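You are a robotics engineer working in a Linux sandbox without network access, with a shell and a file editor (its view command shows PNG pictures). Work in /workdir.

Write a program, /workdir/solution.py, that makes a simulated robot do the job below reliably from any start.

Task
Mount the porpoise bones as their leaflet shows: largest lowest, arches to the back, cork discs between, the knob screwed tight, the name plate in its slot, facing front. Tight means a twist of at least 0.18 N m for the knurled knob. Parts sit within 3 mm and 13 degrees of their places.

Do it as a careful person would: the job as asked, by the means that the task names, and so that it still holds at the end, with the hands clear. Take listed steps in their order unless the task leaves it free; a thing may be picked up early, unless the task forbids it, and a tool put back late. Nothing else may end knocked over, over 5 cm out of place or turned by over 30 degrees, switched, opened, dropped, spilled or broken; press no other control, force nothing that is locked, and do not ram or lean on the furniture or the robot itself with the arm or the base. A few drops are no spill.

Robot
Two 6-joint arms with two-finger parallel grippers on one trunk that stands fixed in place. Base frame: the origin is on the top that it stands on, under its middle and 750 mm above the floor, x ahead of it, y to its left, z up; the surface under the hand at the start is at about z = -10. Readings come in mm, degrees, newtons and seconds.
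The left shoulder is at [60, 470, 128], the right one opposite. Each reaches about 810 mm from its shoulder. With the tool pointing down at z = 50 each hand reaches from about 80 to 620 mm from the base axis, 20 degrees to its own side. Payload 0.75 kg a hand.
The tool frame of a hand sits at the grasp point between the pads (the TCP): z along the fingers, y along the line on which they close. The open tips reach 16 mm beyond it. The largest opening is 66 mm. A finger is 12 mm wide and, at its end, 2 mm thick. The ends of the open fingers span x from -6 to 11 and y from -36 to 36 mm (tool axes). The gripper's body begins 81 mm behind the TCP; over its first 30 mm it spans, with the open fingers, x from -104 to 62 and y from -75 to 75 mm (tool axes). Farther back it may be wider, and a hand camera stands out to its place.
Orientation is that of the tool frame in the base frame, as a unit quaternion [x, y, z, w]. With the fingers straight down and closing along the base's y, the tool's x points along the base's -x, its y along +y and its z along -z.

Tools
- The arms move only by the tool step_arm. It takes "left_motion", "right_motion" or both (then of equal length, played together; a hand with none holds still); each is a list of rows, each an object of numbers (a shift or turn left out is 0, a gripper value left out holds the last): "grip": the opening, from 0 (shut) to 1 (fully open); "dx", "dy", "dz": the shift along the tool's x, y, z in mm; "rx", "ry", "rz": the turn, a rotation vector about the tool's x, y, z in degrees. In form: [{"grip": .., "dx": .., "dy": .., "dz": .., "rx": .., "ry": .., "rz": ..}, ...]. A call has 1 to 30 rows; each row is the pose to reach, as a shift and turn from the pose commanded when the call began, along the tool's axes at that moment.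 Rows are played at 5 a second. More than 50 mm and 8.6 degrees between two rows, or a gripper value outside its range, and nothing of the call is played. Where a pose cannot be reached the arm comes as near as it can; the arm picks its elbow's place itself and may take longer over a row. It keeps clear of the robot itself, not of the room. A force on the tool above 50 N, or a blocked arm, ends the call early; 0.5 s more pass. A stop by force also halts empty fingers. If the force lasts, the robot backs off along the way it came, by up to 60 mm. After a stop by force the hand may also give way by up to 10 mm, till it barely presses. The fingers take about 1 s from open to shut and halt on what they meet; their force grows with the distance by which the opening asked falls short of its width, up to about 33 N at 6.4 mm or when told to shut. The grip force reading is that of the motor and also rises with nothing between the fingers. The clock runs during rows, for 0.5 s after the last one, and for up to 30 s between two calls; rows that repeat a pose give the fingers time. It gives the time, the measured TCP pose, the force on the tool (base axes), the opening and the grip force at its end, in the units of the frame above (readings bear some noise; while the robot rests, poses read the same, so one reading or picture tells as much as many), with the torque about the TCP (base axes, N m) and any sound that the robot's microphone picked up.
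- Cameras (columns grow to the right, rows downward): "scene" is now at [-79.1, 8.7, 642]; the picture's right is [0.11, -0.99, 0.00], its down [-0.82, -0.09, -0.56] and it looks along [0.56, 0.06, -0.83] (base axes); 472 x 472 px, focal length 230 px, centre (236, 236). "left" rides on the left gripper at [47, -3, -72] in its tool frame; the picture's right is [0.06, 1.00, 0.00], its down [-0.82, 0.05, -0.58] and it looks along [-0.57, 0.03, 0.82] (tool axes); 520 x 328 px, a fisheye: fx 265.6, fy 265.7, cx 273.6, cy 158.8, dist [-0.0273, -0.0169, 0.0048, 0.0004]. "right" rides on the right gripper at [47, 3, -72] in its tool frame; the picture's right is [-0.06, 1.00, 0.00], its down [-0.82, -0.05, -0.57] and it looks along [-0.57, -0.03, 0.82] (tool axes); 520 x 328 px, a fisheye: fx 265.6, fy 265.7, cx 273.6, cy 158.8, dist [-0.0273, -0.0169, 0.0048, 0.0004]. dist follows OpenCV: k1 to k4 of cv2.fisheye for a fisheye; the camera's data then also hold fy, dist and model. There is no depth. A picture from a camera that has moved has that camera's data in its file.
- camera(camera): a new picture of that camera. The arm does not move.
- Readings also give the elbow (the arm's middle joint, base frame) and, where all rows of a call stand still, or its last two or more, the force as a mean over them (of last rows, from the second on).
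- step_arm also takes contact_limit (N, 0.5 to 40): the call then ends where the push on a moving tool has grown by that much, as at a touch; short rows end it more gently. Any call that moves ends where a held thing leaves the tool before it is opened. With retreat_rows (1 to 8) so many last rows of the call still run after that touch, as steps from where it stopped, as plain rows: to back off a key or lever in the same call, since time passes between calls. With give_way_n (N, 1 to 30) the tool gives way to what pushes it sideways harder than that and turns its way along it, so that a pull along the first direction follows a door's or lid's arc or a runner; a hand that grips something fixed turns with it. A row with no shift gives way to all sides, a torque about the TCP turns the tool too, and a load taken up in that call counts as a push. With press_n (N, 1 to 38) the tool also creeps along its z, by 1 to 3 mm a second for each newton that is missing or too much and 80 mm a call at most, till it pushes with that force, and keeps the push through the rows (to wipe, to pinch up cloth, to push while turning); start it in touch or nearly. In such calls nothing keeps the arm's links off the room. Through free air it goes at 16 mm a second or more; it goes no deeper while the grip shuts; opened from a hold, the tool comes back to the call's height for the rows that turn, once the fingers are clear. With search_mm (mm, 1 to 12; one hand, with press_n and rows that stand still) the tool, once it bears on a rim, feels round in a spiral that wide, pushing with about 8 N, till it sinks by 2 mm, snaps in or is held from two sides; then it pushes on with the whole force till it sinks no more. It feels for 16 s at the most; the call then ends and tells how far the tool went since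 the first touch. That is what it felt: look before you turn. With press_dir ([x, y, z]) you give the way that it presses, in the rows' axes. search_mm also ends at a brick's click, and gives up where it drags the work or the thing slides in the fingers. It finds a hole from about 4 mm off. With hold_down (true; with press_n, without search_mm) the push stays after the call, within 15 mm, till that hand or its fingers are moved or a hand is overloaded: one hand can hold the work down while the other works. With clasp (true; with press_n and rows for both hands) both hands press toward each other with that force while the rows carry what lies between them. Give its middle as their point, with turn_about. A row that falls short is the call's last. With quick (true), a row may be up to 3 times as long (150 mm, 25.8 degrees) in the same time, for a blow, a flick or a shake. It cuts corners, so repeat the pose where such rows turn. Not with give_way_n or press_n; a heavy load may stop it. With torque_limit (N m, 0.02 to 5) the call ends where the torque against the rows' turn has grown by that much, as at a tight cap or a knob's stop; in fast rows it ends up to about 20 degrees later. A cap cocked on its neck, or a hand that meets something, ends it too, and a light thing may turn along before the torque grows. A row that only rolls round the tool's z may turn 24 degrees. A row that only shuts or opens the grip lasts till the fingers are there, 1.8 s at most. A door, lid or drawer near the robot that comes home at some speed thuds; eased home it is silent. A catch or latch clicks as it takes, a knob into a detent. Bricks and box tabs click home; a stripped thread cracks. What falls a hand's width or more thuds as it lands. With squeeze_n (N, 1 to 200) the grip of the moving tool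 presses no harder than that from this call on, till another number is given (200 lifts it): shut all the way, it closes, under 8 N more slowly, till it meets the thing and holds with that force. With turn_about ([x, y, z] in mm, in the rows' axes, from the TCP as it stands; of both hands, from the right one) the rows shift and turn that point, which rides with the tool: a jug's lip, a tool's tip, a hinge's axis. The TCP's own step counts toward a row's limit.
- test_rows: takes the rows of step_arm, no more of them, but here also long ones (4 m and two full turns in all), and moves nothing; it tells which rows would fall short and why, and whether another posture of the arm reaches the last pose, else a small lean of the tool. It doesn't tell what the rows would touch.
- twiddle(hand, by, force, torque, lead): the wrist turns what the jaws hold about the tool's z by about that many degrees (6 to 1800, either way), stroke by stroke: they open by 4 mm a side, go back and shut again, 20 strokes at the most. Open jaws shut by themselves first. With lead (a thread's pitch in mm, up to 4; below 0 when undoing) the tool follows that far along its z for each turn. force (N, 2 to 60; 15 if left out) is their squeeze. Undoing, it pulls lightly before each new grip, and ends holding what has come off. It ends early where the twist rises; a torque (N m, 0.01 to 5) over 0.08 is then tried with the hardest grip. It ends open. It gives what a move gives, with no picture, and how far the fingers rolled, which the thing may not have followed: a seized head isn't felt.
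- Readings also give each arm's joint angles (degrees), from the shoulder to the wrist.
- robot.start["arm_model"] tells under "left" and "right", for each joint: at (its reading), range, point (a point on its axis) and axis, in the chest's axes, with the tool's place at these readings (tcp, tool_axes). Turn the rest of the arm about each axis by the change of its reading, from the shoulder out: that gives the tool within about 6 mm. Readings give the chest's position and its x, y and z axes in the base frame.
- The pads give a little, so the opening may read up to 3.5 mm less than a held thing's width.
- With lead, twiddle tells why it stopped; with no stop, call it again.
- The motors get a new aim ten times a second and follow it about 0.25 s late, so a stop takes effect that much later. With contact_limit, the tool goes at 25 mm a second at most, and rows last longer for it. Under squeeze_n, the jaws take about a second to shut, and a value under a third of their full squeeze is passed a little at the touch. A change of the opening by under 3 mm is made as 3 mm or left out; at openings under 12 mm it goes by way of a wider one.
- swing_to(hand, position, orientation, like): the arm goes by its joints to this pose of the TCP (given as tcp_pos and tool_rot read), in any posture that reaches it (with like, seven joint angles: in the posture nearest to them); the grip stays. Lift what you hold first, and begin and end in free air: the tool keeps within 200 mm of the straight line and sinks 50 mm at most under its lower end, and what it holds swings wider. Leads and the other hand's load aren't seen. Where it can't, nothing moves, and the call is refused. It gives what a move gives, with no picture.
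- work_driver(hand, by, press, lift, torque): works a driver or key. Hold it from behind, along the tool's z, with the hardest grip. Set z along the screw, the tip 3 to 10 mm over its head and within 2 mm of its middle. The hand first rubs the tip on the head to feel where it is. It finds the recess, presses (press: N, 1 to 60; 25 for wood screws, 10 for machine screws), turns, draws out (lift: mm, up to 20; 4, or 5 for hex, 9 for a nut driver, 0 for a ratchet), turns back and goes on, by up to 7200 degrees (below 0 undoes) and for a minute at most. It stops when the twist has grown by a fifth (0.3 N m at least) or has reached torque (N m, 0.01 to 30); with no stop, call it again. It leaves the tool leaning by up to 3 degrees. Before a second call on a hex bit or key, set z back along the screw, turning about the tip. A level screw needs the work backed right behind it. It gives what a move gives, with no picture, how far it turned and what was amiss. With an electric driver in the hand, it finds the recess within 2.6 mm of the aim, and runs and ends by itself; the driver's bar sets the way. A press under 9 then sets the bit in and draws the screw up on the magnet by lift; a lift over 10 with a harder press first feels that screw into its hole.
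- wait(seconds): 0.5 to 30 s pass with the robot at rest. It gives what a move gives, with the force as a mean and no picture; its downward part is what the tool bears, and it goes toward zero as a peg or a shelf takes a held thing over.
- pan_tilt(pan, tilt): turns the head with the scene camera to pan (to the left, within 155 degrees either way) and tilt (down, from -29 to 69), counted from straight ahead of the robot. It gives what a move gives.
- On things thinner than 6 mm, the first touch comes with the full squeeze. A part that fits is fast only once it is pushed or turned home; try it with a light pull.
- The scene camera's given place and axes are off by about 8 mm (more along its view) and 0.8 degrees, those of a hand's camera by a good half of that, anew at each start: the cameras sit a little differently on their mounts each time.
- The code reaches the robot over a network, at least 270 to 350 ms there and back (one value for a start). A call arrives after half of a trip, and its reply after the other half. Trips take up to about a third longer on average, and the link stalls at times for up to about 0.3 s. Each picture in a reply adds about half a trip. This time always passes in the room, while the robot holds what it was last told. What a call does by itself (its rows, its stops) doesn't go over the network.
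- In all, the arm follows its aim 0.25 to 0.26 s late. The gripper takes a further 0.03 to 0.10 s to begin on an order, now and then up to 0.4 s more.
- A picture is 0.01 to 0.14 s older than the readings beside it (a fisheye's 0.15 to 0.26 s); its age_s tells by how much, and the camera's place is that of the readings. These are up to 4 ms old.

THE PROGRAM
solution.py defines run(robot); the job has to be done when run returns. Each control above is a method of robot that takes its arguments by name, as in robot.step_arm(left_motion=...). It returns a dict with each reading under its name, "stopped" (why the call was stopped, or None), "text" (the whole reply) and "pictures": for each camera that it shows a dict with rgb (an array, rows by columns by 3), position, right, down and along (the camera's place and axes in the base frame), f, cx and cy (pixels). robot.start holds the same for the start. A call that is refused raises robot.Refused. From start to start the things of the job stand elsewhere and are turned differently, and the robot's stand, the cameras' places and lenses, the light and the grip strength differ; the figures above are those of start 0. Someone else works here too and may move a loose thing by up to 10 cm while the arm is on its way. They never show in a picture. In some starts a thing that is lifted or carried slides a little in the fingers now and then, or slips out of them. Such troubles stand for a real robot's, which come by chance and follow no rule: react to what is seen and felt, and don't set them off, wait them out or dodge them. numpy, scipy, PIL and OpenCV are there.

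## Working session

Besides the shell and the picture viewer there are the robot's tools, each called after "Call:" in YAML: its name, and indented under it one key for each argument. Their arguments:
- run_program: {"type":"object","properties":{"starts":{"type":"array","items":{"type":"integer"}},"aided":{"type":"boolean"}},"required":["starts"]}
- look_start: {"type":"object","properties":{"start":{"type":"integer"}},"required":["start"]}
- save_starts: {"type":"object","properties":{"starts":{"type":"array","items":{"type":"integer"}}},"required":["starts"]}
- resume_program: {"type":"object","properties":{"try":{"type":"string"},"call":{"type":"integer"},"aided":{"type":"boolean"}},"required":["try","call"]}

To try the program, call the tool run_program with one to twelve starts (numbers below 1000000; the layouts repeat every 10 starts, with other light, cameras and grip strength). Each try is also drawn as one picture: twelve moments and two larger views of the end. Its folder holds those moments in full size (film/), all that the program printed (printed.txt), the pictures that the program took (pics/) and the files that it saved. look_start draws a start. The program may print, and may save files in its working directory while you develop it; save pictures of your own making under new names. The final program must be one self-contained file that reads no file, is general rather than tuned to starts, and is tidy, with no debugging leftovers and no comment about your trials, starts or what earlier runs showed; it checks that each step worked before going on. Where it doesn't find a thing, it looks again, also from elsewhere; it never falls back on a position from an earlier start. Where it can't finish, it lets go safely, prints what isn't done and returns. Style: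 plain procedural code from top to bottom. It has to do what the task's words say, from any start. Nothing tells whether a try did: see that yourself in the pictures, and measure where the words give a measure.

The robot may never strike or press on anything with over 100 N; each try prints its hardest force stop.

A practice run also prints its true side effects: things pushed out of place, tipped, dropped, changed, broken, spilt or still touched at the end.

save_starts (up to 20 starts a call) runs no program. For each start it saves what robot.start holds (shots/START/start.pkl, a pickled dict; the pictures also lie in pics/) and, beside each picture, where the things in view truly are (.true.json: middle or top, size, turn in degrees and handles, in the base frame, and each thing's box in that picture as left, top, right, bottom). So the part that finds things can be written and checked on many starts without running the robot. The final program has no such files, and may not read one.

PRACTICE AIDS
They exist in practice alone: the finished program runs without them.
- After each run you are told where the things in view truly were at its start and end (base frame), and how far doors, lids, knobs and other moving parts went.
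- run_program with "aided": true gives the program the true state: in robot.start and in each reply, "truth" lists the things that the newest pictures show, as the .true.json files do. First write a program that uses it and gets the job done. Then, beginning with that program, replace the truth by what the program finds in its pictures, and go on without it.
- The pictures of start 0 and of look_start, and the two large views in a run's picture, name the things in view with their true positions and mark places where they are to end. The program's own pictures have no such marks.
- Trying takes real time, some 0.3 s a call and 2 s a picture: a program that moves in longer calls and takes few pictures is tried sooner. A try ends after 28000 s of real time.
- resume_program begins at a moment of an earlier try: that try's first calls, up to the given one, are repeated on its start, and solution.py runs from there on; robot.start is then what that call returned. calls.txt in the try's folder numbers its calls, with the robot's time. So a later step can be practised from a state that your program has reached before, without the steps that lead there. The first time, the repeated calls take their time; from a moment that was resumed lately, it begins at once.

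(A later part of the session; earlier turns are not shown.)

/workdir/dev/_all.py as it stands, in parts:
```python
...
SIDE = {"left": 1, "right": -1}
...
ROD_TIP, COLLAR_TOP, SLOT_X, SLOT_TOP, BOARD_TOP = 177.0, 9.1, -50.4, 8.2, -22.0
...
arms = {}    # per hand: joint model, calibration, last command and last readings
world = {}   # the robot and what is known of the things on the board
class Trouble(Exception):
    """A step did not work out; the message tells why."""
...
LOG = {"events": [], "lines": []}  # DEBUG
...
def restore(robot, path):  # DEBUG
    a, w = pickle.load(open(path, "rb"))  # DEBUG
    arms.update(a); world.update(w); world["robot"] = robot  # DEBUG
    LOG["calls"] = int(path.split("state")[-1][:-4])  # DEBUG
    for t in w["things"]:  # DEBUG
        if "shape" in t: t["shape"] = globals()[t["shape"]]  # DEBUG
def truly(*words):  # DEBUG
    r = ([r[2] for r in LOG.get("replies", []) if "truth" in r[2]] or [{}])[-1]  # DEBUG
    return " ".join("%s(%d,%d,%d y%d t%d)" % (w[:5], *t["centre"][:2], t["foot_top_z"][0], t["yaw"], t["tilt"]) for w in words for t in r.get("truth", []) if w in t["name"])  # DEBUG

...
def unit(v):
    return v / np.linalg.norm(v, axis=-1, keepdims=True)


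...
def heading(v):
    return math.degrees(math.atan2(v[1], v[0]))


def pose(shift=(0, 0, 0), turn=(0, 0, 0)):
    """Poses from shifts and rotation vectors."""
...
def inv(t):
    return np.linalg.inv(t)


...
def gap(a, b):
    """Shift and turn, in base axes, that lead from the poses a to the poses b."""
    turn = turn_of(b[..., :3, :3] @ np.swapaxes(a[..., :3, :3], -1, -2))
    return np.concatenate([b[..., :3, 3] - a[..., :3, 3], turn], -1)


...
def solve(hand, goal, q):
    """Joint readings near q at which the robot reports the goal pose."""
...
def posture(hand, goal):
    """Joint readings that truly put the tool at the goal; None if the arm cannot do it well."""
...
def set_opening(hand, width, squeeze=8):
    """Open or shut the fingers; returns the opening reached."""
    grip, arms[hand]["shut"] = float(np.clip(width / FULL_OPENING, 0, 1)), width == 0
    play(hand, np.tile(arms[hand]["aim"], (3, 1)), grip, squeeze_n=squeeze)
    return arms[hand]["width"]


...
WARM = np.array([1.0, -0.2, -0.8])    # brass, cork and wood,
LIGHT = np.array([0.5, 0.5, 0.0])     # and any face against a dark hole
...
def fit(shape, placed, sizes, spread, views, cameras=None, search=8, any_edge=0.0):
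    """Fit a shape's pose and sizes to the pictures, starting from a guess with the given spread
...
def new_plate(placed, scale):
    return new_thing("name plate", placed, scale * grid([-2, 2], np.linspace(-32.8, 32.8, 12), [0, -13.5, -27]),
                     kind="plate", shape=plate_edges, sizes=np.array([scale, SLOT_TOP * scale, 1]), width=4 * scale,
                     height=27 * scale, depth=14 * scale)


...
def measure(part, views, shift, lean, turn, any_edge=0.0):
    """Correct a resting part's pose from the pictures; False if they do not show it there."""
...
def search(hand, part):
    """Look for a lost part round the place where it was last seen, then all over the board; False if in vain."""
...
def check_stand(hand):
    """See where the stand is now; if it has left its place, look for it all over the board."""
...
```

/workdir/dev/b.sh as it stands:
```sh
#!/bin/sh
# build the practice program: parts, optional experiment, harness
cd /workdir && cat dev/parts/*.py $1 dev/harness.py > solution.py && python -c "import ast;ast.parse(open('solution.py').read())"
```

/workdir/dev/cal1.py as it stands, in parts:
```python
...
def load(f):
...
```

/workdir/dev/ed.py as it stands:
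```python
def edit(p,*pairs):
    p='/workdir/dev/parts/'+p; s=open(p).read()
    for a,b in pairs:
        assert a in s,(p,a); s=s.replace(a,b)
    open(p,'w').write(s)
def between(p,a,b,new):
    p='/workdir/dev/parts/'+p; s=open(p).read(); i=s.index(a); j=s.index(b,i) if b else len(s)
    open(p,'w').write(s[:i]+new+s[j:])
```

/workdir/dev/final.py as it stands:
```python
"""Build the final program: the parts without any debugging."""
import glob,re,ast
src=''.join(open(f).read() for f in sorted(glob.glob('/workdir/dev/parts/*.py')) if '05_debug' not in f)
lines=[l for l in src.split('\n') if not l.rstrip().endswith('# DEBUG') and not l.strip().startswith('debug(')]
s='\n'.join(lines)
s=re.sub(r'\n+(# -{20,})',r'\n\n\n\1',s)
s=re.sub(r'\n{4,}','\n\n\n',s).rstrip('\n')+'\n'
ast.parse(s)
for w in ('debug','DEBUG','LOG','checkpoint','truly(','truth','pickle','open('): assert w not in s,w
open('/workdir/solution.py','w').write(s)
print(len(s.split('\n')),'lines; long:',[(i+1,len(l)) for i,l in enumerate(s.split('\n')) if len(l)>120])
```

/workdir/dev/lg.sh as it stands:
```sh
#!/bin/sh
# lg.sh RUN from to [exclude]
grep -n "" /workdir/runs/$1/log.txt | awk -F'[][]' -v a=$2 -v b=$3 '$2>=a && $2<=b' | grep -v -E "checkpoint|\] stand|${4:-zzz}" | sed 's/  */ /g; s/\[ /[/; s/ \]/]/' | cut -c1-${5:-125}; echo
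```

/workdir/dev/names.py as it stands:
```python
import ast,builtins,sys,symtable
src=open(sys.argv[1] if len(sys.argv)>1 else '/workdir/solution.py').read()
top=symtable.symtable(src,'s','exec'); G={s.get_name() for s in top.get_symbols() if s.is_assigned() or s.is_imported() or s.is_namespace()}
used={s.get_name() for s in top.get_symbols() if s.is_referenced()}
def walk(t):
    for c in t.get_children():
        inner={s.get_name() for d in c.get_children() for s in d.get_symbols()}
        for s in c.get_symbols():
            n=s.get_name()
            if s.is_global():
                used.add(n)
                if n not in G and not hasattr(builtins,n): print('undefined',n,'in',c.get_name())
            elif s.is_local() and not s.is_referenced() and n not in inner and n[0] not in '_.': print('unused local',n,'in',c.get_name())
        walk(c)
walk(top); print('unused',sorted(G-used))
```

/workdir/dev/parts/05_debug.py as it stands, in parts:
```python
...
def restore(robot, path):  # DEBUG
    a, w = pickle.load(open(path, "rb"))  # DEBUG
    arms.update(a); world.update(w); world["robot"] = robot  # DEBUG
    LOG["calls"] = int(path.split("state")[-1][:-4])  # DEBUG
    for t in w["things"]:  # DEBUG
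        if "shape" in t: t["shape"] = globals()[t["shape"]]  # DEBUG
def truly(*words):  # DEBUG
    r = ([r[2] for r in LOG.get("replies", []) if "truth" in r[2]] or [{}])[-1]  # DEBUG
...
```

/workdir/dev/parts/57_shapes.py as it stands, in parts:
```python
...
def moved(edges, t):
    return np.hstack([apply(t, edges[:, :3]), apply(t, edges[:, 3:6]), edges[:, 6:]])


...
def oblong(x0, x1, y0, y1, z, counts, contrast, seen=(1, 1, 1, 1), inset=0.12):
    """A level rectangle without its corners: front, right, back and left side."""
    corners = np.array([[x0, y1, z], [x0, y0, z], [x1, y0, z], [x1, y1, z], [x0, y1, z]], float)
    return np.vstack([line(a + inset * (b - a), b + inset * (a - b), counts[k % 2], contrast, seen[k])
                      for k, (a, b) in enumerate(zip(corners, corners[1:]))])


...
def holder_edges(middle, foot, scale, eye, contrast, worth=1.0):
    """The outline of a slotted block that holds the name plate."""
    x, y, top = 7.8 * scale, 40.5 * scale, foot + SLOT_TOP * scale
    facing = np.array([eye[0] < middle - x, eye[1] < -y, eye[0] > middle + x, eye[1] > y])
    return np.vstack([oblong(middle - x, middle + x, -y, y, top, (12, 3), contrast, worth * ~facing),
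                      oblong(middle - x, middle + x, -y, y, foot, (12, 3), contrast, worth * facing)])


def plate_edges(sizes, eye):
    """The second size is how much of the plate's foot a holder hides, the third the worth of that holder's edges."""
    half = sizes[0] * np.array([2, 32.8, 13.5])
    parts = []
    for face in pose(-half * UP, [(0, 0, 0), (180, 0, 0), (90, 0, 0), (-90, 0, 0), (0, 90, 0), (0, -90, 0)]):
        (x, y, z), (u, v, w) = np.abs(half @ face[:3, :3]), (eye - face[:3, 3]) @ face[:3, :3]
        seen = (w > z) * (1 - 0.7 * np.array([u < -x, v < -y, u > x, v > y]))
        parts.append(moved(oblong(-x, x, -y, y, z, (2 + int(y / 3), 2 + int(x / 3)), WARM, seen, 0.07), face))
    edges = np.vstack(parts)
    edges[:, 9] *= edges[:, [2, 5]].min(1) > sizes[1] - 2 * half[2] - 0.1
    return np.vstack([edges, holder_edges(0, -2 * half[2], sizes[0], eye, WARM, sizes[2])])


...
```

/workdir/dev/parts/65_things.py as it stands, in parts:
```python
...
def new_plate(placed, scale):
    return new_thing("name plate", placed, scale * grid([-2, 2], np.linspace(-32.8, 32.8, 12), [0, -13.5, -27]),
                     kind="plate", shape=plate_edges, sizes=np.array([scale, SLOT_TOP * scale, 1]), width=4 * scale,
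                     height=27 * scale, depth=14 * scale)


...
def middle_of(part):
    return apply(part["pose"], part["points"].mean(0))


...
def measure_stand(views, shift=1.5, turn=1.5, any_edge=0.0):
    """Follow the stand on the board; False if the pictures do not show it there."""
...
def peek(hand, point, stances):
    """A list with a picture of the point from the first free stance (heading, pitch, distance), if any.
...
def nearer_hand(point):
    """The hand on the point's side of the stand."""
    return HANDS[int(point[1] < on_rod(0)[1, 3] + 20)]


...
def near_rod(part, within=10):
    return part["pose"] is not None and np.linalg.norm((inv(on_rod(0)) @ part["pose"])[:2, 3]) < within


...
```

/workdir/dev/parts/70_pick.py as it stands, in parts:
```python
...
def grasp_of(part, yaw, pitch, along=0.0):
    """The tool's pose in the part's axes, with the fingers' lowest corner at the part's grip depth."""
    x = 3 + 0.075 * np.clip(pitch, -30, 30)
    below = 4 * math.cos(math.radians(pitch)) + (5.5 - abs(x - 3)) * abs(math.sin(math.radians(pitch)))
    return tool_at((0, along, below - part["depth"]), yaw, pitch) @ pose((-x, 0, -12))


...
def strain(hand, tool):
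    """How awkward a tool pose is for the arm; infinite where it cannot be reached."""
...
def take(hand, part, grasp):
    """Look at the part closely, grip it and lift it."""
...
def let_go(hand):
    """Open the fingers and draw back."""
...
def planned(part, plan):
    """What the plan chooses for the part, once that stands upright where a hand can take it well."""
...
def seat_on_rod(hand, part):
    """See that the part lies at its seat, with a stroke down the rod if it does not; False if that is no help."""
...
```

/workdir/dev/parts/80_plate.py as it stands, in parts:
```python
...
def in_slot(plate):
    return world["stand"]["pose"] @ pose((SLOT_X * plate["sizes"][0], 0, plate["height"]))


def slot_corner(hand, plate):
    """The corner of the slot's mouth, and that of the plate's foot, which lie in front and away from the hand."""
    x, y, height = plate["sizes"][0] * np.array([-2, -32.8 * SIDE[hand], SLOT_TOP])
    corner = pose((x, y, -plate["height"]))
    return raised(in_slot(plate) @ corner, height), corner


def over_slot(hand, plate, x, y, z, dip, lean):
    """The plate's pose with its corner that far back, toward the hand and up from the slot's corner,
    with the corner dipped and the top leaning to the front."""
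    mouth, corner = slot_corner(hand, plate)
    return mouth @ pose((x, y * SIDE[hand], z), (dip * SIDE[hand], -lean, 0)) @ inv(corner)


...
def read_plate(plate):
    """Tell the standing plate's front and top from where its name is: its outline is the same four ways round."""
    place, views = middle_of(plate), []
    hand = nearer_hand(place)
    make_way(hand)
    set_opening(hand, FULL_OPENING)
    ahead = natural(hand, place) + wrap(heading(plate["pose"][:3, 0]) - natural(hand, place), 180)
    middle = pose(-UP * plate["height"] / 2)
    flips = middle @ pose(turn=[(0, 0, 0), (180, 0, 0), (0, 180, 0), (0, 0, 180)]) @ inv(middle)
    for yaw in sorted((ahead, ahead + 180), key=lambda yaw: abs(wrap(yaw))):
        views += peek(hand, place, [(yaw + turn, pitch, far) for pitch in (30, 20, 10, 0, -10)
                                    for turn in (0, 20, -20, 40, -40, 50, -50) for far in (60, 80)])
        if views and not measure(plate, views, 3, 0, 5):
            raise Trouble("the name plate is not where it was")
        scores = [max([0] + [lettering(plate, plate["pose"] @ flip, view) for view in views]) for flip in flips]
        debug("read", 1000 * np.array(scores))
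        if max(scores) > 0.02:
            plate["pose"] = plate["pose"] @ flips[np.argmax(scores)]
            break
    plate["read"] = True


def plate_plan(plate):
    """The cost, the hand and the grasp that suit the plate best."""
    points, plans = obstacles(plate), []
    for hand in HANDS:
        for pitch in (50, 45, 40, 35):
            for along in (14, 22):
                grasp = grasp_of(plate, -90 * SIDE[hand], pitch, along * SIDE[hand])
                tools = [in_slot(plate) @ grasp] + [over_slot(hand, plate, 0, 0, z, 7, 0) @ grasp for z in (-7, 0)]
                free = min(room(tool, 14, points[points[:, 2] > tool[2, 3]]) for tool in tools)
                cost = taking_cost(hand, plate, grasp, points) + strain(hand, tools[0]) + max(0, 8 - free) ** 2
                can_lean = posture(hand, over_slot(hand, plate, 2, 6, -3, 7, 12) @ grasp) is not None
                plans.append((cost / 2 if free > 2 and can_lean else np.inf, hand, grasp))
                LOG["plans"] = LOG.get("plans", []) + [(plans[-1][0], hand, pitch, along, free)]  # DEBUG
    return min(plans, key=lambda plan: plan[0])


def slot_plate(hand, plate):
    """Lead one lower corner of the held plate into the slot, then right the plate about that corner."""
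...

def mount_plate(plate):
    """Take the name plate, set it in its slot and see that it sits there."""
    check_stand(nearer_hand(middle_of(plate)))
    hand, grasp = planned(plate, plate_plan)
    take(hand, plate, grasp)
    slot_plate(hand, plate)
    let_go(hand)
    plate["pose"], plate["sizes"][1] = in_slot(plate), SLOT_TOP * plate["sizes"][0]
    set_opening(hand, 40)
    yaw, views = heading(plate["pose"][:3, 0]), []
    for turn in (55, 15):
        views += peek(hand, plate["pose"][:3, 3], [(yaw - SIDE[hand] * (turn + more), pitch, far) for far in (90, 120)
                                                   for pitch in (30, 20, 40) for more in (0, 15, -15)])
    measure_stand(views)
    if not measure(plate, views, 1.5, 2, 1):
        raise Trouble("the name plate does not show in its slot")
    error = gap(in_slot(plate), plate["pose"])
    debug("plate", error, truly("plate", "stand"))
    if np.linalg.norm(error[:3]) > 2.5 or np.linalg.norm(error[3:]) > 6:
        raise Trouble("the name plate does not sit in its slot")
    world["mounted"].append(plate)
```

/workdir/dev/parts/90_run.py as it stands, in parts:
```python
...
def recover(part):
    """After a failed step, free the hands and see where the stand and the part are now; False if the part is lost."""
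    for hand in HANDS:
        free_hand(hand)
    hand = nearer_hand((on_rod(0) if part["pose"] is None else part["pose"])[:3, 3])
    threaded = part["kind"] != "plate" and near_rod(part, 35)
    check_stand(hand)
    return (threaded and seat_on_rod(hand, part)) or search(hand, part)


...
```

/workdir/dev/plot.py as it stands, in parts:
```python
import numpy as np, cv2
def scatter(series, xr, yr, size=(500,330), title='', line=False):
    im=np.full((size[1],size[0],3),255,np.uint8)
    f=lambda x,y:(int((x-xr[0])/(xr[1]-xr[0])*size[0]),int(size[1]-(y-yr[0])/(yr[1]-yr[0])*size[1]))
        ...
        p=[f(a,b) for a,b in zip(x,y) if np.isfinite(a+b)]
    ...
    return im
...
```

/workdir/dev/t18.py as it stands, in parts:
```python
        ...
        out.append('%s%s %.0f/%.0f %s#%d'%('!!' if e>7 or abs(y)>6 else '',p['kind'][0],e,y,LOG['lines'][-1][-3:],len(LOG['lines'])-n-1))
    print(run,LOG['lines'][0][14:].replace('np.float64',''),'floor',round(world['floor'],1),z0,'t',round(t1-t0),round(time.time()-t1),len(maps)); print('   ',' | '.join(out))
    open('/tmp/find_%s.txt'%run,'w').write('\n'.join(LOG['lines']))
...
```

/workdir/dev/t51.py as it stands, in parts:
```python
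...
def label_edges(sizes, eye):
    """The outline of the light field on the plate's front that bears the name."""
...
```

```bash
cd /workdir; sed -n '/^def take(/,/^def /p;/^def planned/,/^def /p' dev/parts/70_pick.py; sed -n '/^def glide/,/^def /p;/^def posture/,/^def /p' dev/parts/40_move.py dev/parts/20_kin.py; python dev/show.py 033_start105 409,422,423 --all --cols 4 --size 390x300 --scale 1.7
```

```text
def take(hand, part, grasp):
    """Look at the part closely, grip it and lift it."""
    arm, place = arms[hand], middle_of(part)
    debug("take", part["name"], hand, yaw_of(part["pose"] @ grasp), np.degrees(np.arcsin(-(part["pose"] @ grasp)[2, 0])))
    part["grasps tried"].append((hand, grasp))
    make_way(hand)
    set_opening(hand, min(FULL_OPENING, max(48, part["width"] + 24)))
    yaw = yaw_of(part["pose"] @ grasp)
    sides, far = ((55, -55, 115, -115), 80) if part["kind"] == "plate" else ((0, 70, -70), 60)
    views = peek(hand, place, [(yaw + SIDE[hand] * side + turn, pitch, far + more) for more in (0, 40) for side in sides
                               for pitch in (0, 10, 20, 30, -10) for turn in (0, 25, -25)])
    travel(hand, backed(part["pose"] @ grasp, 45))
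    views.append(look(hand))
    if not measure(part, views, 3, 4, 5):
        raise Trouble(f"the {part['name']} is not where it was")
    set_opening(hand, part["width"] + 16)
    settle(hand, backed(part["pose"] @ grasp, 16), 1.5)
    views.append(look(hand))
    if not measure(part, views, 1, 1, 1) or not measure(dict(part), views[-1:], 0.5, 0, 0, 0.4):
        raise Trouble(f"the {part['name']} is not where it was")
    slide(hand, part["pose"] @ grasp)
    settle(hand, part["pose"] @ grasp, 0.8)
    in_hand = inv(tool_pose(hand)) @ part["pose"]
    debug("before closing", gap(inv(grasp), in_hand))
    set_opening(hand, 0, 30 if part["kind"] == "plate" else 10)
    if not in_fingers(hand, part):
        raise Trouble(f"the fingers missed the {part['name']}")
    in_hand[1, 3] -= apply(in_hand, grasp[:3, 3] if part["kind"] == "plate" else 0 * UP)[1]
    part["pose"], part["in hand"], arm["held"] = None, in_hand, part
    if part["kind"] == "plate":
        part["sizes"][1:] = 0
    else:
        measure_held(hand, look(hand), 0.7)
    slide(hand, raised(tool_pose(hand), 35))
    measure_held(hand, look(hand))


def let_go(hand):
def planned(part, plan):
    """What the plan chooses for the part, once that stands upright where a hand can take it well."""
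    for _ in range(6):
        if part["kind"] == "disc":
            part["depth"] = part["height"] + (2.5 if on_rail(part) else -0.3)
        if part["kind"] == "plate" and not part["read"] and not up_of(part["pose"])[0]:
            read_plate(part)
        if up_of(part["pose"])[2] < 1:
            if not tip_up(part):
                drag_clear(part)
            continue
        cost, *choice = plan(part)
        debug("plan", part["name"], cost, choice[0], choice[2:])
        if cost < 15 or not restage(part, plan, cost):
            if cost < 60:
                return choice
            drag_clear(part)
    raise Trouble(f"no hand can bring the {part['name']} to its place")


# ---------------------------------------------------------------- threading a part on the rod

def wiggle(hand, part):
def glide(hand, tools, step, **options):
    """Move the tool through the poses."""
    corners = [posture(hand, tool) for tool in tools]
    if any(q is None for q in corners):
        raise Trouble(f"the {hand} hand cannot reach its place")
    follow(hand, corners, step, **options)


def slide(hand, goal, step=10, **options):
def posture(hand, goal):
    """Joint readings that truly put the tool at the goal; None if the arm cannot do it well."""
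    arm = arms[hand]
    wrist = apply(goal, [0, 0, -199.8]) - arm["point"][1]
    upper, lower, crank = 305.8, 300.0, 11.3
    cos_bend = (wrist @ wrist - upper ** 2 - lower ** 2) / (2 * upper * lower)
    if abs(cos_bend) > 0.985:
        return None
    bend = math.acos(cos_bend)
    lean = (math.atan2(math.hypot(wrist[0], wrist[1]), wrist[2])
            - math.atan2(lower * math.sin(bend), upper + lower * cos_bend))
    q = np.array([-SIDE[hand] * heading(wrist), math.degrees(lean) - crank,
                  math.degrees(bend) + crank, 0, 0, 0])
    straight = read_pose(hand, q)
    axes = joint_lines(hand, q)[1] @ straight[:3, :3]
    r = (inv(straight) @ goal)[:3, :3]
    sign = np.sign(axes[4, 1])
    q[3] = heading(sign * r[:2, 2]) * np.sign(axes[3, 2])
    q[4] = math.degrees(math.acos(np.clip(r[2, 2], -1, 1)))
    q[5] = heading(sign * r[2, :2] * [-1, 1]) * np.sign(axes[5, 2])
    if q[4] < 11 + max(0, arm["offset"][4]) or abs(q[3]) > 100:
        return None
    q = solve(hand, goal, q) - arm["offset"]
    inside = (q > arm["range"][:, 0] + 3).all() and (q < arm["range"][:, 1] - 3).all()
    return q if inside else None


def lag(hand, q):
```

View /workdir/v/m1.png

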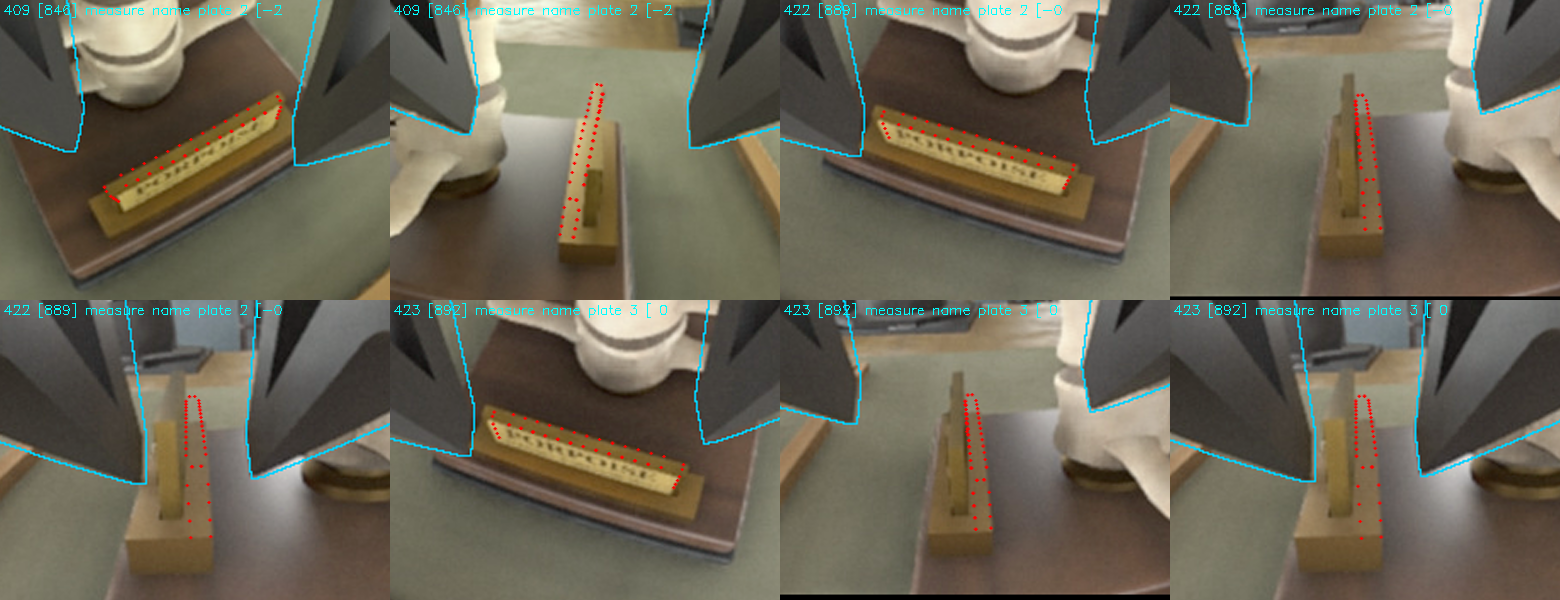

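```bash
cd /workdir; cp -r dev/parts dev/parts_033; python - <<'E'
import sys; sys.path.insert(0,'dev')
from ed import *
edit('57_shapes.py',
('''def plate_edges(sizes, eye):
    """The second size is how much of the plate's foot a holder hides, the third the worth of that holder's edges."""
''','''def label_edges(sizes, eye, worth=1.0):
    """The outline of the light field on the plate's front that bears the name."""
    bounds = sizes[0] * np.array([-18.1, -0.7, -31.3, 31.3, 2])
    seen = worth * (unit(eye + [bounds[4], 0, 0])[0] < -0.2)
    return moved(oblong(*bounds, (12, 5), LIGHT, [seen] * 4), pose(turn=(0, -90, 0)))


def plate_edges(sizes, eye):
    """The second size is how much of the plate's foot a holder hides; the third and the fourth
    are the worth of that holder's edges and of the label's."""
'''),
('''    return np.vstack([edges, holder_edges(0, -2 * half[2], sizes[0], eye, WARM, sizes[2])])''',
'''    return np.vstack([edges, holder_edges(0, -2 * half[2], sizes[0], eye, WARM, sizes[2]),
                      label_edges(sizes, eye, sizes[3])])'''))
E
cat > dev/t54.py <<'E'
from lib import *
import re
D=pickle.load(open('dev/plateevents.pkl','rb'))
debug=lambda *a,**k: LOG.__setitem__('last',a[4])
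for i,(d,line,A,e) in enumerate(D):
    for v in e['views']:
        if v['rgb'].ndim==1: v['rgb']=cv2.imdecode(v['rgb'],1)
for i,(d,line,A,e) in enumerate(D):
    # read view followed by take's 2-view and 3-view
    if not('measure name plate 1' in line and i+2<len(D) and 'measure name plate 2' in D[i+1][1] and D[i+1][0]==d and line.split()[0]!=D[i-1][1].split()[0]): continue
    arms.update(A); world.update({"things": [], "mounted": []})
    p=new_plate(e['placed'].copy(),e['sizes'][0]); p['sizes']=np.append(e['sizes'][:3],1)
    measure(p,e['views'],3,0,5); a=p['pose'].copy(); sa=LOG['last']
    measure(p,D[i+1][3]['views'],3,4,5); b=p['pose'].copy(); sb=LOG['last']
    ref=D[i+1][3]['placed']
    print(d[9:],line.split()[0],'old',np.round(gap(ref,e['placed'])[:3],1),line.split()[-1],D[i+1][1].split()[-1],'new',np.round(gap(ref,a)[:3],1),'%.2f'%sa,np.round(gap(ref,b),1),'%.2f'%sb)
E
python dev/t54.py | sed 's/  */ /g'
```

```text
Traceback (most recent call last):
  File "/workdir/dev/t54.py", line 13, in <module>
    measure(p,e['views'],3,0,5); a=p['pose'].copy(); sa=LOG['last']
                                                        ~~~^^^^^^^^
KeyError: 'last'
```

```bash
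cd /workdir; sed -i "s/LOG\['last'\]/float(LOG['lines'][-1].split()[-1])/g; /^debug=/d" dev/t54.py; python dev/t54.py | sed 's/  */ /g'
```

```text
80 [749] old [ 1.8 1.7 -1.2] 0.75 0.96 new [ 2.2 1.8 -1.5] 0.81 [ 0. 0.1 -0. 0. 0. -0. ] 0.94
81 [624] old [ 1. 2.2 -0.8] 0.71 0.80 new [ 1.4 2.2 -1. ] 0.80 [-0.2 0.1 -0.1 -0. 0. -0.1] 0.83
82 [1057] old [-1.6 -1.4 0.4] 0.75 0.84 new [-1.7 -1.3 0.5] 0.76 [ 0.1 0. -0.1 0. 0. -0.1] 0.88
83 [793] old [ 2. 0.7 -1.8] 0.89 0.90 new [ 2.1 0.7 -1.7] 0.82 [-0. 0.1 0.1 0. -0. 0. ] 0.91
84 [746] old [ 0.9 0.1 -0.1] 0.72 0.78 new [ 1.4 0.1 -0.3] 0.81 [ 0.1 -0.6 -0.2 0. 0. -0. ] 0.83
85 [379] old [-0.6 0.1 -0.8] 0.67 0.85 new [-0.3 -0.1 -1. ] 0.78 [-0.1 -0.2 -0.5 -0. -0. 0. ] 0.87
86 [718] old [-1.7 -0.5 0.2] 0.81 0.83 new [-1.4 -0.5 0.2] 0.87 [-0.1 -0.1 0.2 0. -0. -0.1] 0.88
87 [685] old [-0.8 -1.5 0.8] 0.73 0.85 new [-0.4 -1.5 0.5] 0.80 [-0.1 0.2 -0.1 0. 0. 0. ] 0.86
88 [847] old [-0.3 -0.4 -0.6] 0.88 0.83 new [ 0.2 -0.4 -0.7] 0.83 [ 0.1 -0.4 -0.3 -0. 0. -0. ] 0.85
90 [683] old [ 1.3 2.6 -1.2] 0.71 0.92 new [ 1.6 2.7 -1.3] 0.81 [-0.1 0.1 -0. 0. 0. -0. ] 0.92
96 [698] old [-0.8 -0.1 -0.9] 0.76 0.82 new [-0.2 -0.1 -1.2] 0.82 [ 0.2 -0. 0.1 0. 0. -0. ] 0.81
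100 [769] old [ 1.3 2.5 -2.9] 0.84 0.91 new [ 1.8 2.6 -2.9] 0.86 [-0.1 -0. 0.3 0. 0. -0. ] 0.90
105 [749] old [ 0.1 -0.3 0.4] 0.67 0.79 new [ 0.4 -0.4 0.2] 0.78 [ 0. -0.1 0.2 -0. -0. 0.1] 0.81
105 [840] old [2.2 1.4 2.6] 0.73 0.61 new [-1.8 -1. 4.9] 0.78 [-2.2 -1.2 5.1 8.1 6.9 4.3] 0.86
105 [884] old [0.2 0.9 7. ] 0.72 0.68 new [-4. -0.9 9.5] 0.77 [-4.7 -1. 9.6 0. -0. -1.3] 0.80
106 [661] old [-1.1 -0.2 -0.2] 0.78 0.80 new [-0.7 -0.1 -0.5] 0.92 [ 0. -0.2 -0.2 -0. 0. 0.1] 0.82
89 [729] old [-0.1 -0.9 -0.6] 0.69 0.85 new [ 0.1 -0.8 -0.7] 0.81 [ 0. 0.4 -0.3 -0. 0. -0.1] 0.86
91 [620] old [ 0.8 1.6 -0.1] 0.68 0.79 new [ 1.1 1.6 -0.3] 0.74 [-0.3 -0.5 0.6 0. -0. 0.1] 0.85
92 [747] old [-1.2 -2.1 -0.1] 0.75 0.85 new [-1. -2.1 -0.1] 0.86 [ 0.1 0.4 -0.4 0. 0. 0. ] 0.89
93 [693] old [ 1.5 -0.1 -1.8] 0.70 0.91 new [ 1.9 -0.1 -2.1] 0.81 [-0.1 -0. -0.1 -0. -0. 0.1] 0.87
94 [780] old [-0.1 0.2 -0.2] 0.66 0.82 new [ 0.2 0.2 -0.4] 0.83 [ 0.1 -0.2 0.1 0. 0. -0. ] 0.89
94 [850] old [0.7 0.2 0.6] 0.79 0.80 new [-1.6 -0.5 1.8] 0.87 [ 0. -0.4 -0.3 -0. 0. -0. ] 0.90
94 [1049] old [-2.2 -0.7 1.5] 0.97 0.90 new [-3.1 -0.9 2.1] 0.79 [ 0.3 -0.3 0. 1. 13.6 0.6] 0.87
95 [772] old [0. 0.6 0.2] 0.66 0.86 new [ 0.4 0.4 -0.1] 0.79 [ 0.1 -0.1 -0.1 -0. -0. 0. ] 0.90
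95 [857] old [ 0.6 0. -0.4] 0.74 0.97 new [ 1. -0. -0.6] 0.91 [-0.4 0.1 0.5 -0. -0. 0. ] 0.86
97 [697] old [-2.4 -1.5 1.7] 0.70 0.78 new [-1.9 -1.5 1.4] 0.81 [-0. 0.3 -0.2 0. -0. -0.2] 0.81
98 [808] old [-0.6 -0.3 0.7] 0.83 0.77 new [-0.2 -0.2 0.5] 0.89 [-0.1 -0.1 0.3 0. 0. -0.1] 0.80
99 [665] old [-0.2 -1.2 -1.1] 0.76 0.84 new [ 0.1 -1.1 -1.1] 0.80 [-0.1 0.2 -0.3 0. 0. -0. ] 0.88
```

```bash
cd /workdir; python - <<'E'
import sys; sys.path.insert(0,'dev')
from ed import *
edit('65_things.py',('''                     kind="plate", shape=plate_edges, sizes=np.array([scale, SLOT_TOP * scale, 1]), width=4 * scale,
                     height=27 * scale, depth=14 * scale)''','''                     kind="plate", shape=plate_edges, sizes=np.array([scale, SLOT_TOP * scale, 1, 0]), width=4 * scale,
                     height=27 * scale, depth=14 * scale)'''))
edit('70_pick.py',('''        part["sizes"][1:] = 0
    else:''','''        part["sizes"][1:3] = 0
    else:'''))
edit('80_plate.py',('''            plate["pose"] = plate["pose"] @ flips[np.argmax(scores)]
            break
''','''            plate["pose"], plate["sizes"][3] = plate["pose"] @ flips[np.argmax(scores)], 1
            measure(plate, views, 3, 0, 5)
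            break
'''),
('''def slot_corner(hand, plate):''','''def near_slot(plate):
    return plate["pose"] is not None and np.linalg.norm(gap(in_slot(plate), plate["pose"])[:3]) < 30


def slot_corner(hand, plate):'''))
between('80_plate.py','def mount_plate(plate):',None,'''def shows_in_slot(hand, plate):
    """Whether the label shows where it is when the plate stands at the bottom of the slot, facing front."""
    set_opening(hand, 40)
    yaw, views = heading(in_slot(plate)[:3, 0]), []
    for turn in (55, 15):
        views += peek(hand, in_slot(plate)[:3, 3], [(yaw - SIDE[hand] * (turn + more), pitch, far) for far in (90, 120)
                                                    for pitch in (30, 20, 40) for more in (0, 15, -15)])
    measure_stand(views)
    placed, _, share = fit(label_edges, in_slot(plate), plate["sizes"], [1, 1, 1, 2, 0, 1], views, search=4)
    debug("plate", gap(in_slot(plate), placed), share, truly("plate", "stand"), views=views, placed=placed, thing=plate)
    if share < 0.9 or np.linalg.norm(gap(in_slot(plate), placed)[:3]) > 3:
        return False
    plate["pose"] = in_slot(plate)
    return True


def mount_plate(plate):
    """Take the name plate and set it in its slot, unless it is found to sit there already."""
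    hand = nearer_hand(middle_of(plate))
    check_stand(hand)
    if not (near_slot(plate) and shows_in_slot(hand, plate)):
        hand, grasp = planned(plate, plate_plan)
        take(hand, plate, grasp)
        slot_plate(hand, plate)
        let_go(hand)
        if not shows_in_slot(hand, plate):
            raise Trouble("the name plate does not sit in its slot")
    world["mounted"].append(plate)
''')
edit('90_run.py',('''    threaded = part["kind"] != "plate" and near_rod(part, 35)
    check_stand(hand)
    return (threaded and seat_on_rod(hand, part)) or search(hand, part)
''','''    near, seated = (near_slot(part), shows_in_slot) if part["kind"] == "plate" else (near_rod(part, 35), seat_on_rod)
    check_stand(hand)
    return (near and seated(hand, part)) or search(hand, part)
'''))
E
grep -n 'sizes"\]\[1:\|sizes"\]\[[23]' dev/parts/*.py | cut -c1-140; sed -n '/^def strain/,/^def /p' dev/parts/*.py
cat > dev/t55.py <<'E'
from lib import *
restore(None,'runs/033_start95/state814.pkl')
plate=arms['left']['held']; hand='left'
plate['sizes']=np.append(plate['sizes'],0)
print(arms[hand]['range'].T, arms[hand]['offset'])
for dip in (7,5,3,1,0,-2):
    t=over_slot(hand,plate,0,1,-8.2,dip,0)@inv(plate['in hand'])
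    print(dip,posture(hand,t),solve(hand,t,arms[hand]['q']+arms[hand]['offset'])-arms[hand]['offset'])
for pitch in (50,45,40,35,30):
  for along in (14,22):
    g=grasp_of(plate,-90,pitch,along); print(pitch,along,posture(hand,in_slot(plate)@g),strain(hand,in_slot(plate)@g))
E
python dev/t55.py
```

```text
dev/parts/67_find.py:207:        part["sizes"][1:] = 0
dev/parts/70_pick.py:110:        part["sizes"][1:3] = 0
dev/parts/80_plate.py:57:            plate["pose"], plate["sizes"][3] = plate["pose"] @ flips[np.argmax(scores)], 1
def strain(hand, tool):
    """How awkward a tool pose is for the arm; infinite where it cannot be reached."""
    q = posture(hand, tool)
    if q is None:
        return np.inf
    spare = min(100 - abs(q[3]), np.abs(arms[hand]["range"] - q[:, None]).min())
    terms = q[3] / 45, max(0, 35 - q[4]) / 8, max(0, 55 - q[2]) / 9, q[5] / 120, max(0, 14 - spare) / 2.5
    return sum(term ** 2 for term in terms)


def taking_cost(hand, part, grasp, points):
[[-175. -104.    2. -175. -105. -175.]
 [ 175.   70.  178.  175.  126.  175.]] [ 0.28 -0.14  0.31 -1.33  1.58 -1.14]
7 [ 70.68  18.02 106.91  18.93  20.78 -24.67] [ 70.68  18.02 106.91  18.93  20.78 -24.67]
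5 [ 70.47  17.64 108.94  23.38  17.52 -29.2 ] [ 70.47  17.64 108.94  23.38  17.52 -29.2 ]
3 [ 70.26  17.37 110.88  29.66  14.41 -35.57] [ 70.26  17.37 110.88  29.66  14.41 -35.57]
1 [ 70.05  17.21 112.74  38.89  11.57 -44.9 ] [ 70.05  17.21 112.74  38.88  11.57 -44.9 ]
0 None [ 69.95  17.17 113.64  45.11  10.32 -51.18]
-2 None [ 69.74  17.18 115.37  61.87   8.38 -68.05]
50 14 None inf
50 22 None inf
45 14 None inf
45 22 None inf
40 14 [ 70.31  18.55 110.58  36.24  12.04 -42.27] 9.00776523069735
40 22 [ 70.06  17.41 112.47  38.58  11.56 -44.84] 9.460579160753875
35 14 [ 70.76  19.48 106.43  20.72  18.89 -26.64] 4.31730335826484
35 22 [ 70.52  18.29 108.37  21.77  18.24 -27.9 ] 4.675494049863086
30 14 [ 71.2   20.86 101.95  13.36  26.35 -19.21] 1.2817010298170002
30 22 [ 70.98  19.63 103.96  13.9   25.63 -19.95] 1.4952966174773683
```

```bash
cd /workdir; python - <<'E'
import sys; sys.path.insert(0,'dev')
from ed import *
edit('80_plate.py',('''        for pitch in (50, 45, 40, 35):''','''        for pitch in (50, 45, 40, 37, 34):'''),
('''                can_lean = posture(hand, over_slot(hand, plate, 2, 6, -3, 7, 12) @ grasp) is not None
''','''                can_lean = all(posture(hand, over_slot(hand, plate, *place) @ grasp) is not None
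                               for place in ((2, 6, -3, 7, 12), (0, 2, -9, -2, 0)))
'''))
E
cat > dev/t55.py <<'E'
from lib import *
for f in ['runs/033_start95/state814.pkl','runs/033_start105/state803.pkl','runs/033_start97/state*.pkl','runs/033_start91/state*.pkl','runs/033_start93/state*.pkl']:
    f=max(glob.glob(f),key=lambda p:int(p.split('state')[-1][:-4]))
    restore(None,f); arms['left']['held']=None
    plate=[t for t in world['things'] if t['name']=='name plate'][0]
    plate['sizes']=np.append(plate['sizes'],0)
    if plate['pose'] is None or '105' in f: plate['pose']=pose((180,200,25),(0,0,7))
    LOG['plans']=[]; plate['grasps tried']=[]
    plate_plan(plate); print(f,[(round(c,1),h[0],p,a,round(fr,1)) for c,h,p,a,fr in LOG['plans'] if c<99 and a==22].__repr__().replace('np.float64',''))
E
python dev/t55.py
```

```text
runs/033_start95/state814.pkl [((10.7), 'l', 37, 22, 4.9), ((6.4), 'r', 37, 22, 5.0)]
runs/033_start105/state803.pkl [((10.8), 'l', 37, 22, 4.9), ((6.4), 'r', 37, 22, 5.0)]
runs/033_start97/state688.pkl [((13.2), 'l', 40, 22, 5.2), ((9.8), 'l', 37, 22, 5.0), ((21.2), 'l', 34, 22, 2.1), ((9.4), 'r', 45, 22, 5.9), ((7.8), 'r', 40, 22, 5.2), ((6.8), 'r', 37, 22, 5.0), ((18.2), 'r', 34, 22, 2.2)]
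runs/033_start91/state611.pkl [((11.6), 'l', 40, 22, 6.4), ((7.7), 'l', 37, 22, 5.4), ((6.0), 'r', 40, 22, 6.4), ((6.3), 'r', 37, 22, 5.4)]
runs/033_start93/state684.pkl [((14.5), 'l', 40, 22, 5.0), ((9.4), 'l', 37, 22, 4.8), ((20.5), 'l', 34, 22, 2.1), ((10.4), 'r', 45, 22, 5.6), ((8.9), 'r', 40, 22, 5.0), ((8.1), 'r', 37, 22, 4.8), ((19.7), 'r', 34, 22, 2.0)]
```

```bash
cd /workdir; sed -i 's/for pitch in (50, 45, 40, 37, 34):/for pitch in (50, 45, 40, 37, 35):/' dev/parts/80_plate.py; python - <<'E'
import sys; sys.path.insert(0,'dev')
from ed import *
edit('05_debug.py',('''    LOG["calls"] = int(path.split("state")[-1][:-4])  # DEBUG
''','''    LOG["calls"] = int(path.split("state")[-1][:-4])  # DEBUG
    for t in w["things"]:  # DEBUG
        if t["name"] == "name plate" and len(t["sizes"]) == 3: t["sizes"] = np.append(t["sizes"], 0)  # DEBUG
'''))
E
cat dev/mk.py; python dev/mk.py 033_start105:740:1 033_start94:813:1 && dev/b.sh dev/xr.py; cat dev/xr.py
```

```text
# mk.py RUN:CALL:NPARTS[:option] ... -> dev/xr.py, a run() that goes on from checkpoints
import sys,pickle
T={}
for a in sys.argv[1:]:
    run,call,n,*opt=a.split(':')
    L=pickle.load(open('/workdir/runs/%s/log.pkl'%run,'rb'))
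    r=[r for k,_,r in L['replies'] if k<=int(call) and 'left_tcp_pos' in r][-1]
    T[tuple(r['left_tcp_pos']+r['right_tcp_pos'])]=('/workdir/runs/%s/state%s.pkl'%(run,call),int(n),opt)
open('/workdir/dev/xr.py','w').write('''
RESUMES=%r
def survey():
    r=world["robot"].robot.wait(seconds=0.5); now=np.array(r["left_tcp_pos"]+r["right_tcp_pos"])
    path,n,opt=RESUMES[min(RESUMES,key=lambda k:np.abs(now-k).sum())]
    restore(world["robot"],path); LOG["calls"]+=1; LOG["opt"]=opt
    return world["parts"][:n]
def begin(robot): world["robot"]=robot
'''%T+open('/workdir/dev/xopt.py').read())

RESUMES={(261.8, -26.8, 248.6, 221.2, -109.7, 75.2): ('/workdir/runs/033_start105/state740.pkl', 1, []), (238.4, -38.7, 118.6, 167.6, -397.5, 271.2): ('/workdir/runs/033_start94/state813.pkl', 1, [])}
def survey():
    r=world["robot"].robot.wait(seconds=0.5); now=np.array(r["left_tcp_pos"]+r["right_tcp_pos"])
    path,n,opt=RESUMES[min(RESUMES,key=lambda k:np.abs(now-k).sum())]
    restore(world["robot"],path); LOG["calls"]+=1; LOG["opt"]=opt
    return world["parts"][:n]
def begin(robot): world["robot"]=robot
def more_twist(hand, knob, pitch):
    if "strip" not in LOG["opt"]: return
    global FINAL_TWIST
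    FINAL_TWIST = 0.6
    for k in range(3): print("more", round(tighten(hand, knob, pitch), 2), [r["text"][-120:] for _, _, r in LOG["replies"][-45:] if "sound" in r.get("text", "") or "crack" in r.get("text", "")][:2])
```

Call:
resume_program:
  try: "033_start105"
  call: 740
  aided: true

```text
start 105: the program ran to its end; ended at 1408 s after 66 calls; force stops 0; side effects: none; picture: runs/034_start105/film.png
truly, at the start (base frame, mm): largest vertebra middle [371.0, -222.0, 10.0], turned -79.0 degrees; cork disc middle [119.0, 29.0, 9.0], turned -83.0 degrees; second largest vertebra middle [300.0, 135.0, 10.0], turned -94.0 degrees; cork disc middle [125.0, -21.0, 9.0], turned -83.0 degrees; third largest vertebra middle [272.0, 271.0, 5.0], turned -62.0 degrees; cork disc middle [131.0, -71.0, 9.0], turned -83.0 degrees; third smallest vertebra middle [249.0, -280.0, 9.0], turned 126.0 degrees; cork disc middle [137.0, -121.0, 9.0], turned -83.0 degrees; second smallest vertebra middle [248.0, -141.0, 8.0], turned -76.0 degrees; cork disc middle [143.0, -171.0, 9.0], turned -83.0 degrees; smallest vertebra middle [364.0, -56.0, 8.0], turned -170.0 degrees; name plate middle [101.0, 138.0, 11.0], turned -83.0 degrees; knurled knob middle [153.0, -250.0, 8.0], turned -83.0 degrees
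truly, at the end (base frame, mm): largest vertebra middle [288.0, -28.0, 42.0], turned -83.0 degrees; cork disc middle [264.0, -31.0, 141.0], turned -119.0 degrees; second largest vertebra middle [284.0, -27.0, 72.0], turned -79.0 degrees; cork disc middle [264.0, -31.0, 167.0], turned -103.0 degrees; third largest vertebra middle [281.0, -28.0, 100.0], turned -79.0 degrees; cork disc middle [263.0, -31.0, 114.0], turned -121.0 degrees; third smallest vertebra middle [278.0, -28.0, 128.0], turned -80.0 degrees; cork disc middle [263.0, -31.0, 86.0], turned -90.0 degrees; second smallest vertebra middle [275.0, -29.0, 154.0], turned -80.0 degrees; smallest vertebra middle [272.0, -30.0, 180.0], turned -84.0 degrees; name plate middle [212.0, -37.0, 35.0], turned -83.0 degrees; knurled knob middle [264.0, -31.0, 201.0], turned 133.0 degrees
All parts are mounted.
```

Call:
resume_program:
  try: "033_start94"
  call: 813
  aided: true

```text
start 94: the program ran to its end; ended at 1603 s after 16 calls; force stops 0; side effects: none; picture: runs/035_start94/film.png
truly, at the start (base frame, mm): largest vertebra middle [462.0, -371.0, 15.0], turned -162.0 degrees; cork disc middle [224.0, 25.0, 14.0], turned -94.0 degrees; second largest vertebra middle [454.0, 142.0, 15.0], turned -100.0 degrees; cork disc middle [220.0, -26.0, 14.0], turned -94.0 degrees; third largest vertebra middle [323.0, 154.0, 14.0], turned -89.0 degrees; cork disc middle [217.0, -77.0, 14.0], turned -94.0 degrees; third smallest vertebra middle [308.0, -342.0, 14.0], turned 92.0 degrees; cork disc middle [214.0, -128.0, 14.0], turned -94.0 degrees; second smallest vertebra middle [405.0, -227.0, 13.0], turned 58.0 degrees; cork disc middle [210.0, -179.0, 14.0], turned -94.0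 degrees; smallest vertebra middle [308.0, 56.0, 13.0], turned -100.0 degrees; name plate middle [226.0, 139.0, 17.0], turned -94.0 degrees; knurled knob middle [213.0, -232.0, 13.0], turned 15.0 degrees; bone display stand middle [352.0, -60.0, 108.0], turned -94.0 degrees; tail bone project board middle [444.0, -66.0, 4.0], turned -94.0 degrees; tail bone leaflet middle [602.0, -75.0, 132.0], turned -94.0 degrees
truly, at the end (base frame, mm): largest vertebra middle [382.0, -62.0, 48.0], turned -94.0 degrees; cork disc middle [357.0, -60.0, 176.0], turned -135.0 degrees; second largest vertebra middle [378.0, -61.0, 78.0], turned -92.0 degrees; cork disc middle [357.0, -60.0, 93.0], turned -135.0 degrees; third largest vertebra middle [375.0, -62.0, 107.0], turned -97.0 degrees; cork disc middle [356.0, -60.0, 122.0], turned -135.0 degrees; third smallest vertebra middle [372.0, -62.0, 135.0], turned -98.0 degrees; cork disc middle [357.0, -60.0, 149.0], turned -79.0 degrees; second smallest vertebra middle [369.0, -62.0, 163.0], turned -99.0 degrees; cork disc middle [357.0, -60.0, 63.0], turned -67.0 degrees; smallest vertebra middle [366.0, -62.0, 189.0], turned -101.0 degrees; name plate middle [304.0, -56.0, 40.0], turned -95.0 degrees; knurled knob middle [357.0, -60.0, 210.0], turned -92.0 degrees
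All parts are mounted.
```

```bash
cd /workdir; dev/lg.sh 034_start105 740 900 "corner" 130 | tail -22; dev/lg.sh 035_start94 800 900 zzz 130; python dev/final.py; python dev/names.py | grep -v "unused local"; wc -l solution.py
```

```text
3:[750] measure name plate 1 [1.1 0.4 1.1 0. -0. 0.5] 0.66
4:[750] read [115.3 11.7 0. 0.]
5:[750] measure name plate 1 [0.2 -0.2 -0.1 -0. 0. -0.1] 0.78
6:[750] plan name plate inf left []
7:[750] take name plate left -82.50 0.00
8:[755] measure name plate 2 [-0.2 0.2 0.1 -0. -0. -0.4] 0.83
9:[758] measure name plate 3 [-0.1 0. 0.1 -0. 0. -0.] 0.80
10:[758] measure name plate 1 [-0.1 0. 0. 0. 0. 0.] 0.76
11:[761] before closing [-0.2 0.1 -0.2 0.3 -0.1 -0.2]
12:[764] held name plate [1.2 0.3 -0.1 -0.2 0.2 0.1] 0.74 0.99
13:[769] plan name plate 9.33 left []
14:[769] take name plate left -83.14 37.24
15:[774] measure name plate 2 [0.3 -0.6 -0.2 0.2 0.2 -0.1] 0.96
16:[778] measure name plate 3 [-0. 0. 0.1 0. 0. -0.] 0.93
17:[778] measure name plate 1 [0. 0. 0. 0. 0. 0.] 0.96
18:[780] before closing [-0. 0.2 0.1 -0.3 -0. 0.1]
19:[783] held name plate [-1.6 0.3 1.7 -0.1 -0.6 0.] 0.87 1.00
20:[787] held name plate [0.1 -0. 0. -0. 0. -0.] 1.00 1.00
28:[802] plate [-0.4 0. 0.1 0.1 0. -0.1] 1.00 plate(212,-37,21 y-83 t0) stand(259,-32,-3 y-83 t0)

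4:[825] plate [-0.3 -0.1 0.7 -0. 0. -0.5] 1.00 plate(304,-56,26 y-95 t0) stand(352,-60,2 y-95 t0)

2165 lines; long: []
unused ['run']
2164 solution.py
```

```bash
cd /workdir; cp solution.py dev/final_d.py; grep -c -i "debug\|pickle\|open(" solution.py; python -c "import ast;ast.parse(open('solution.py').read())"
```

```text
0
```

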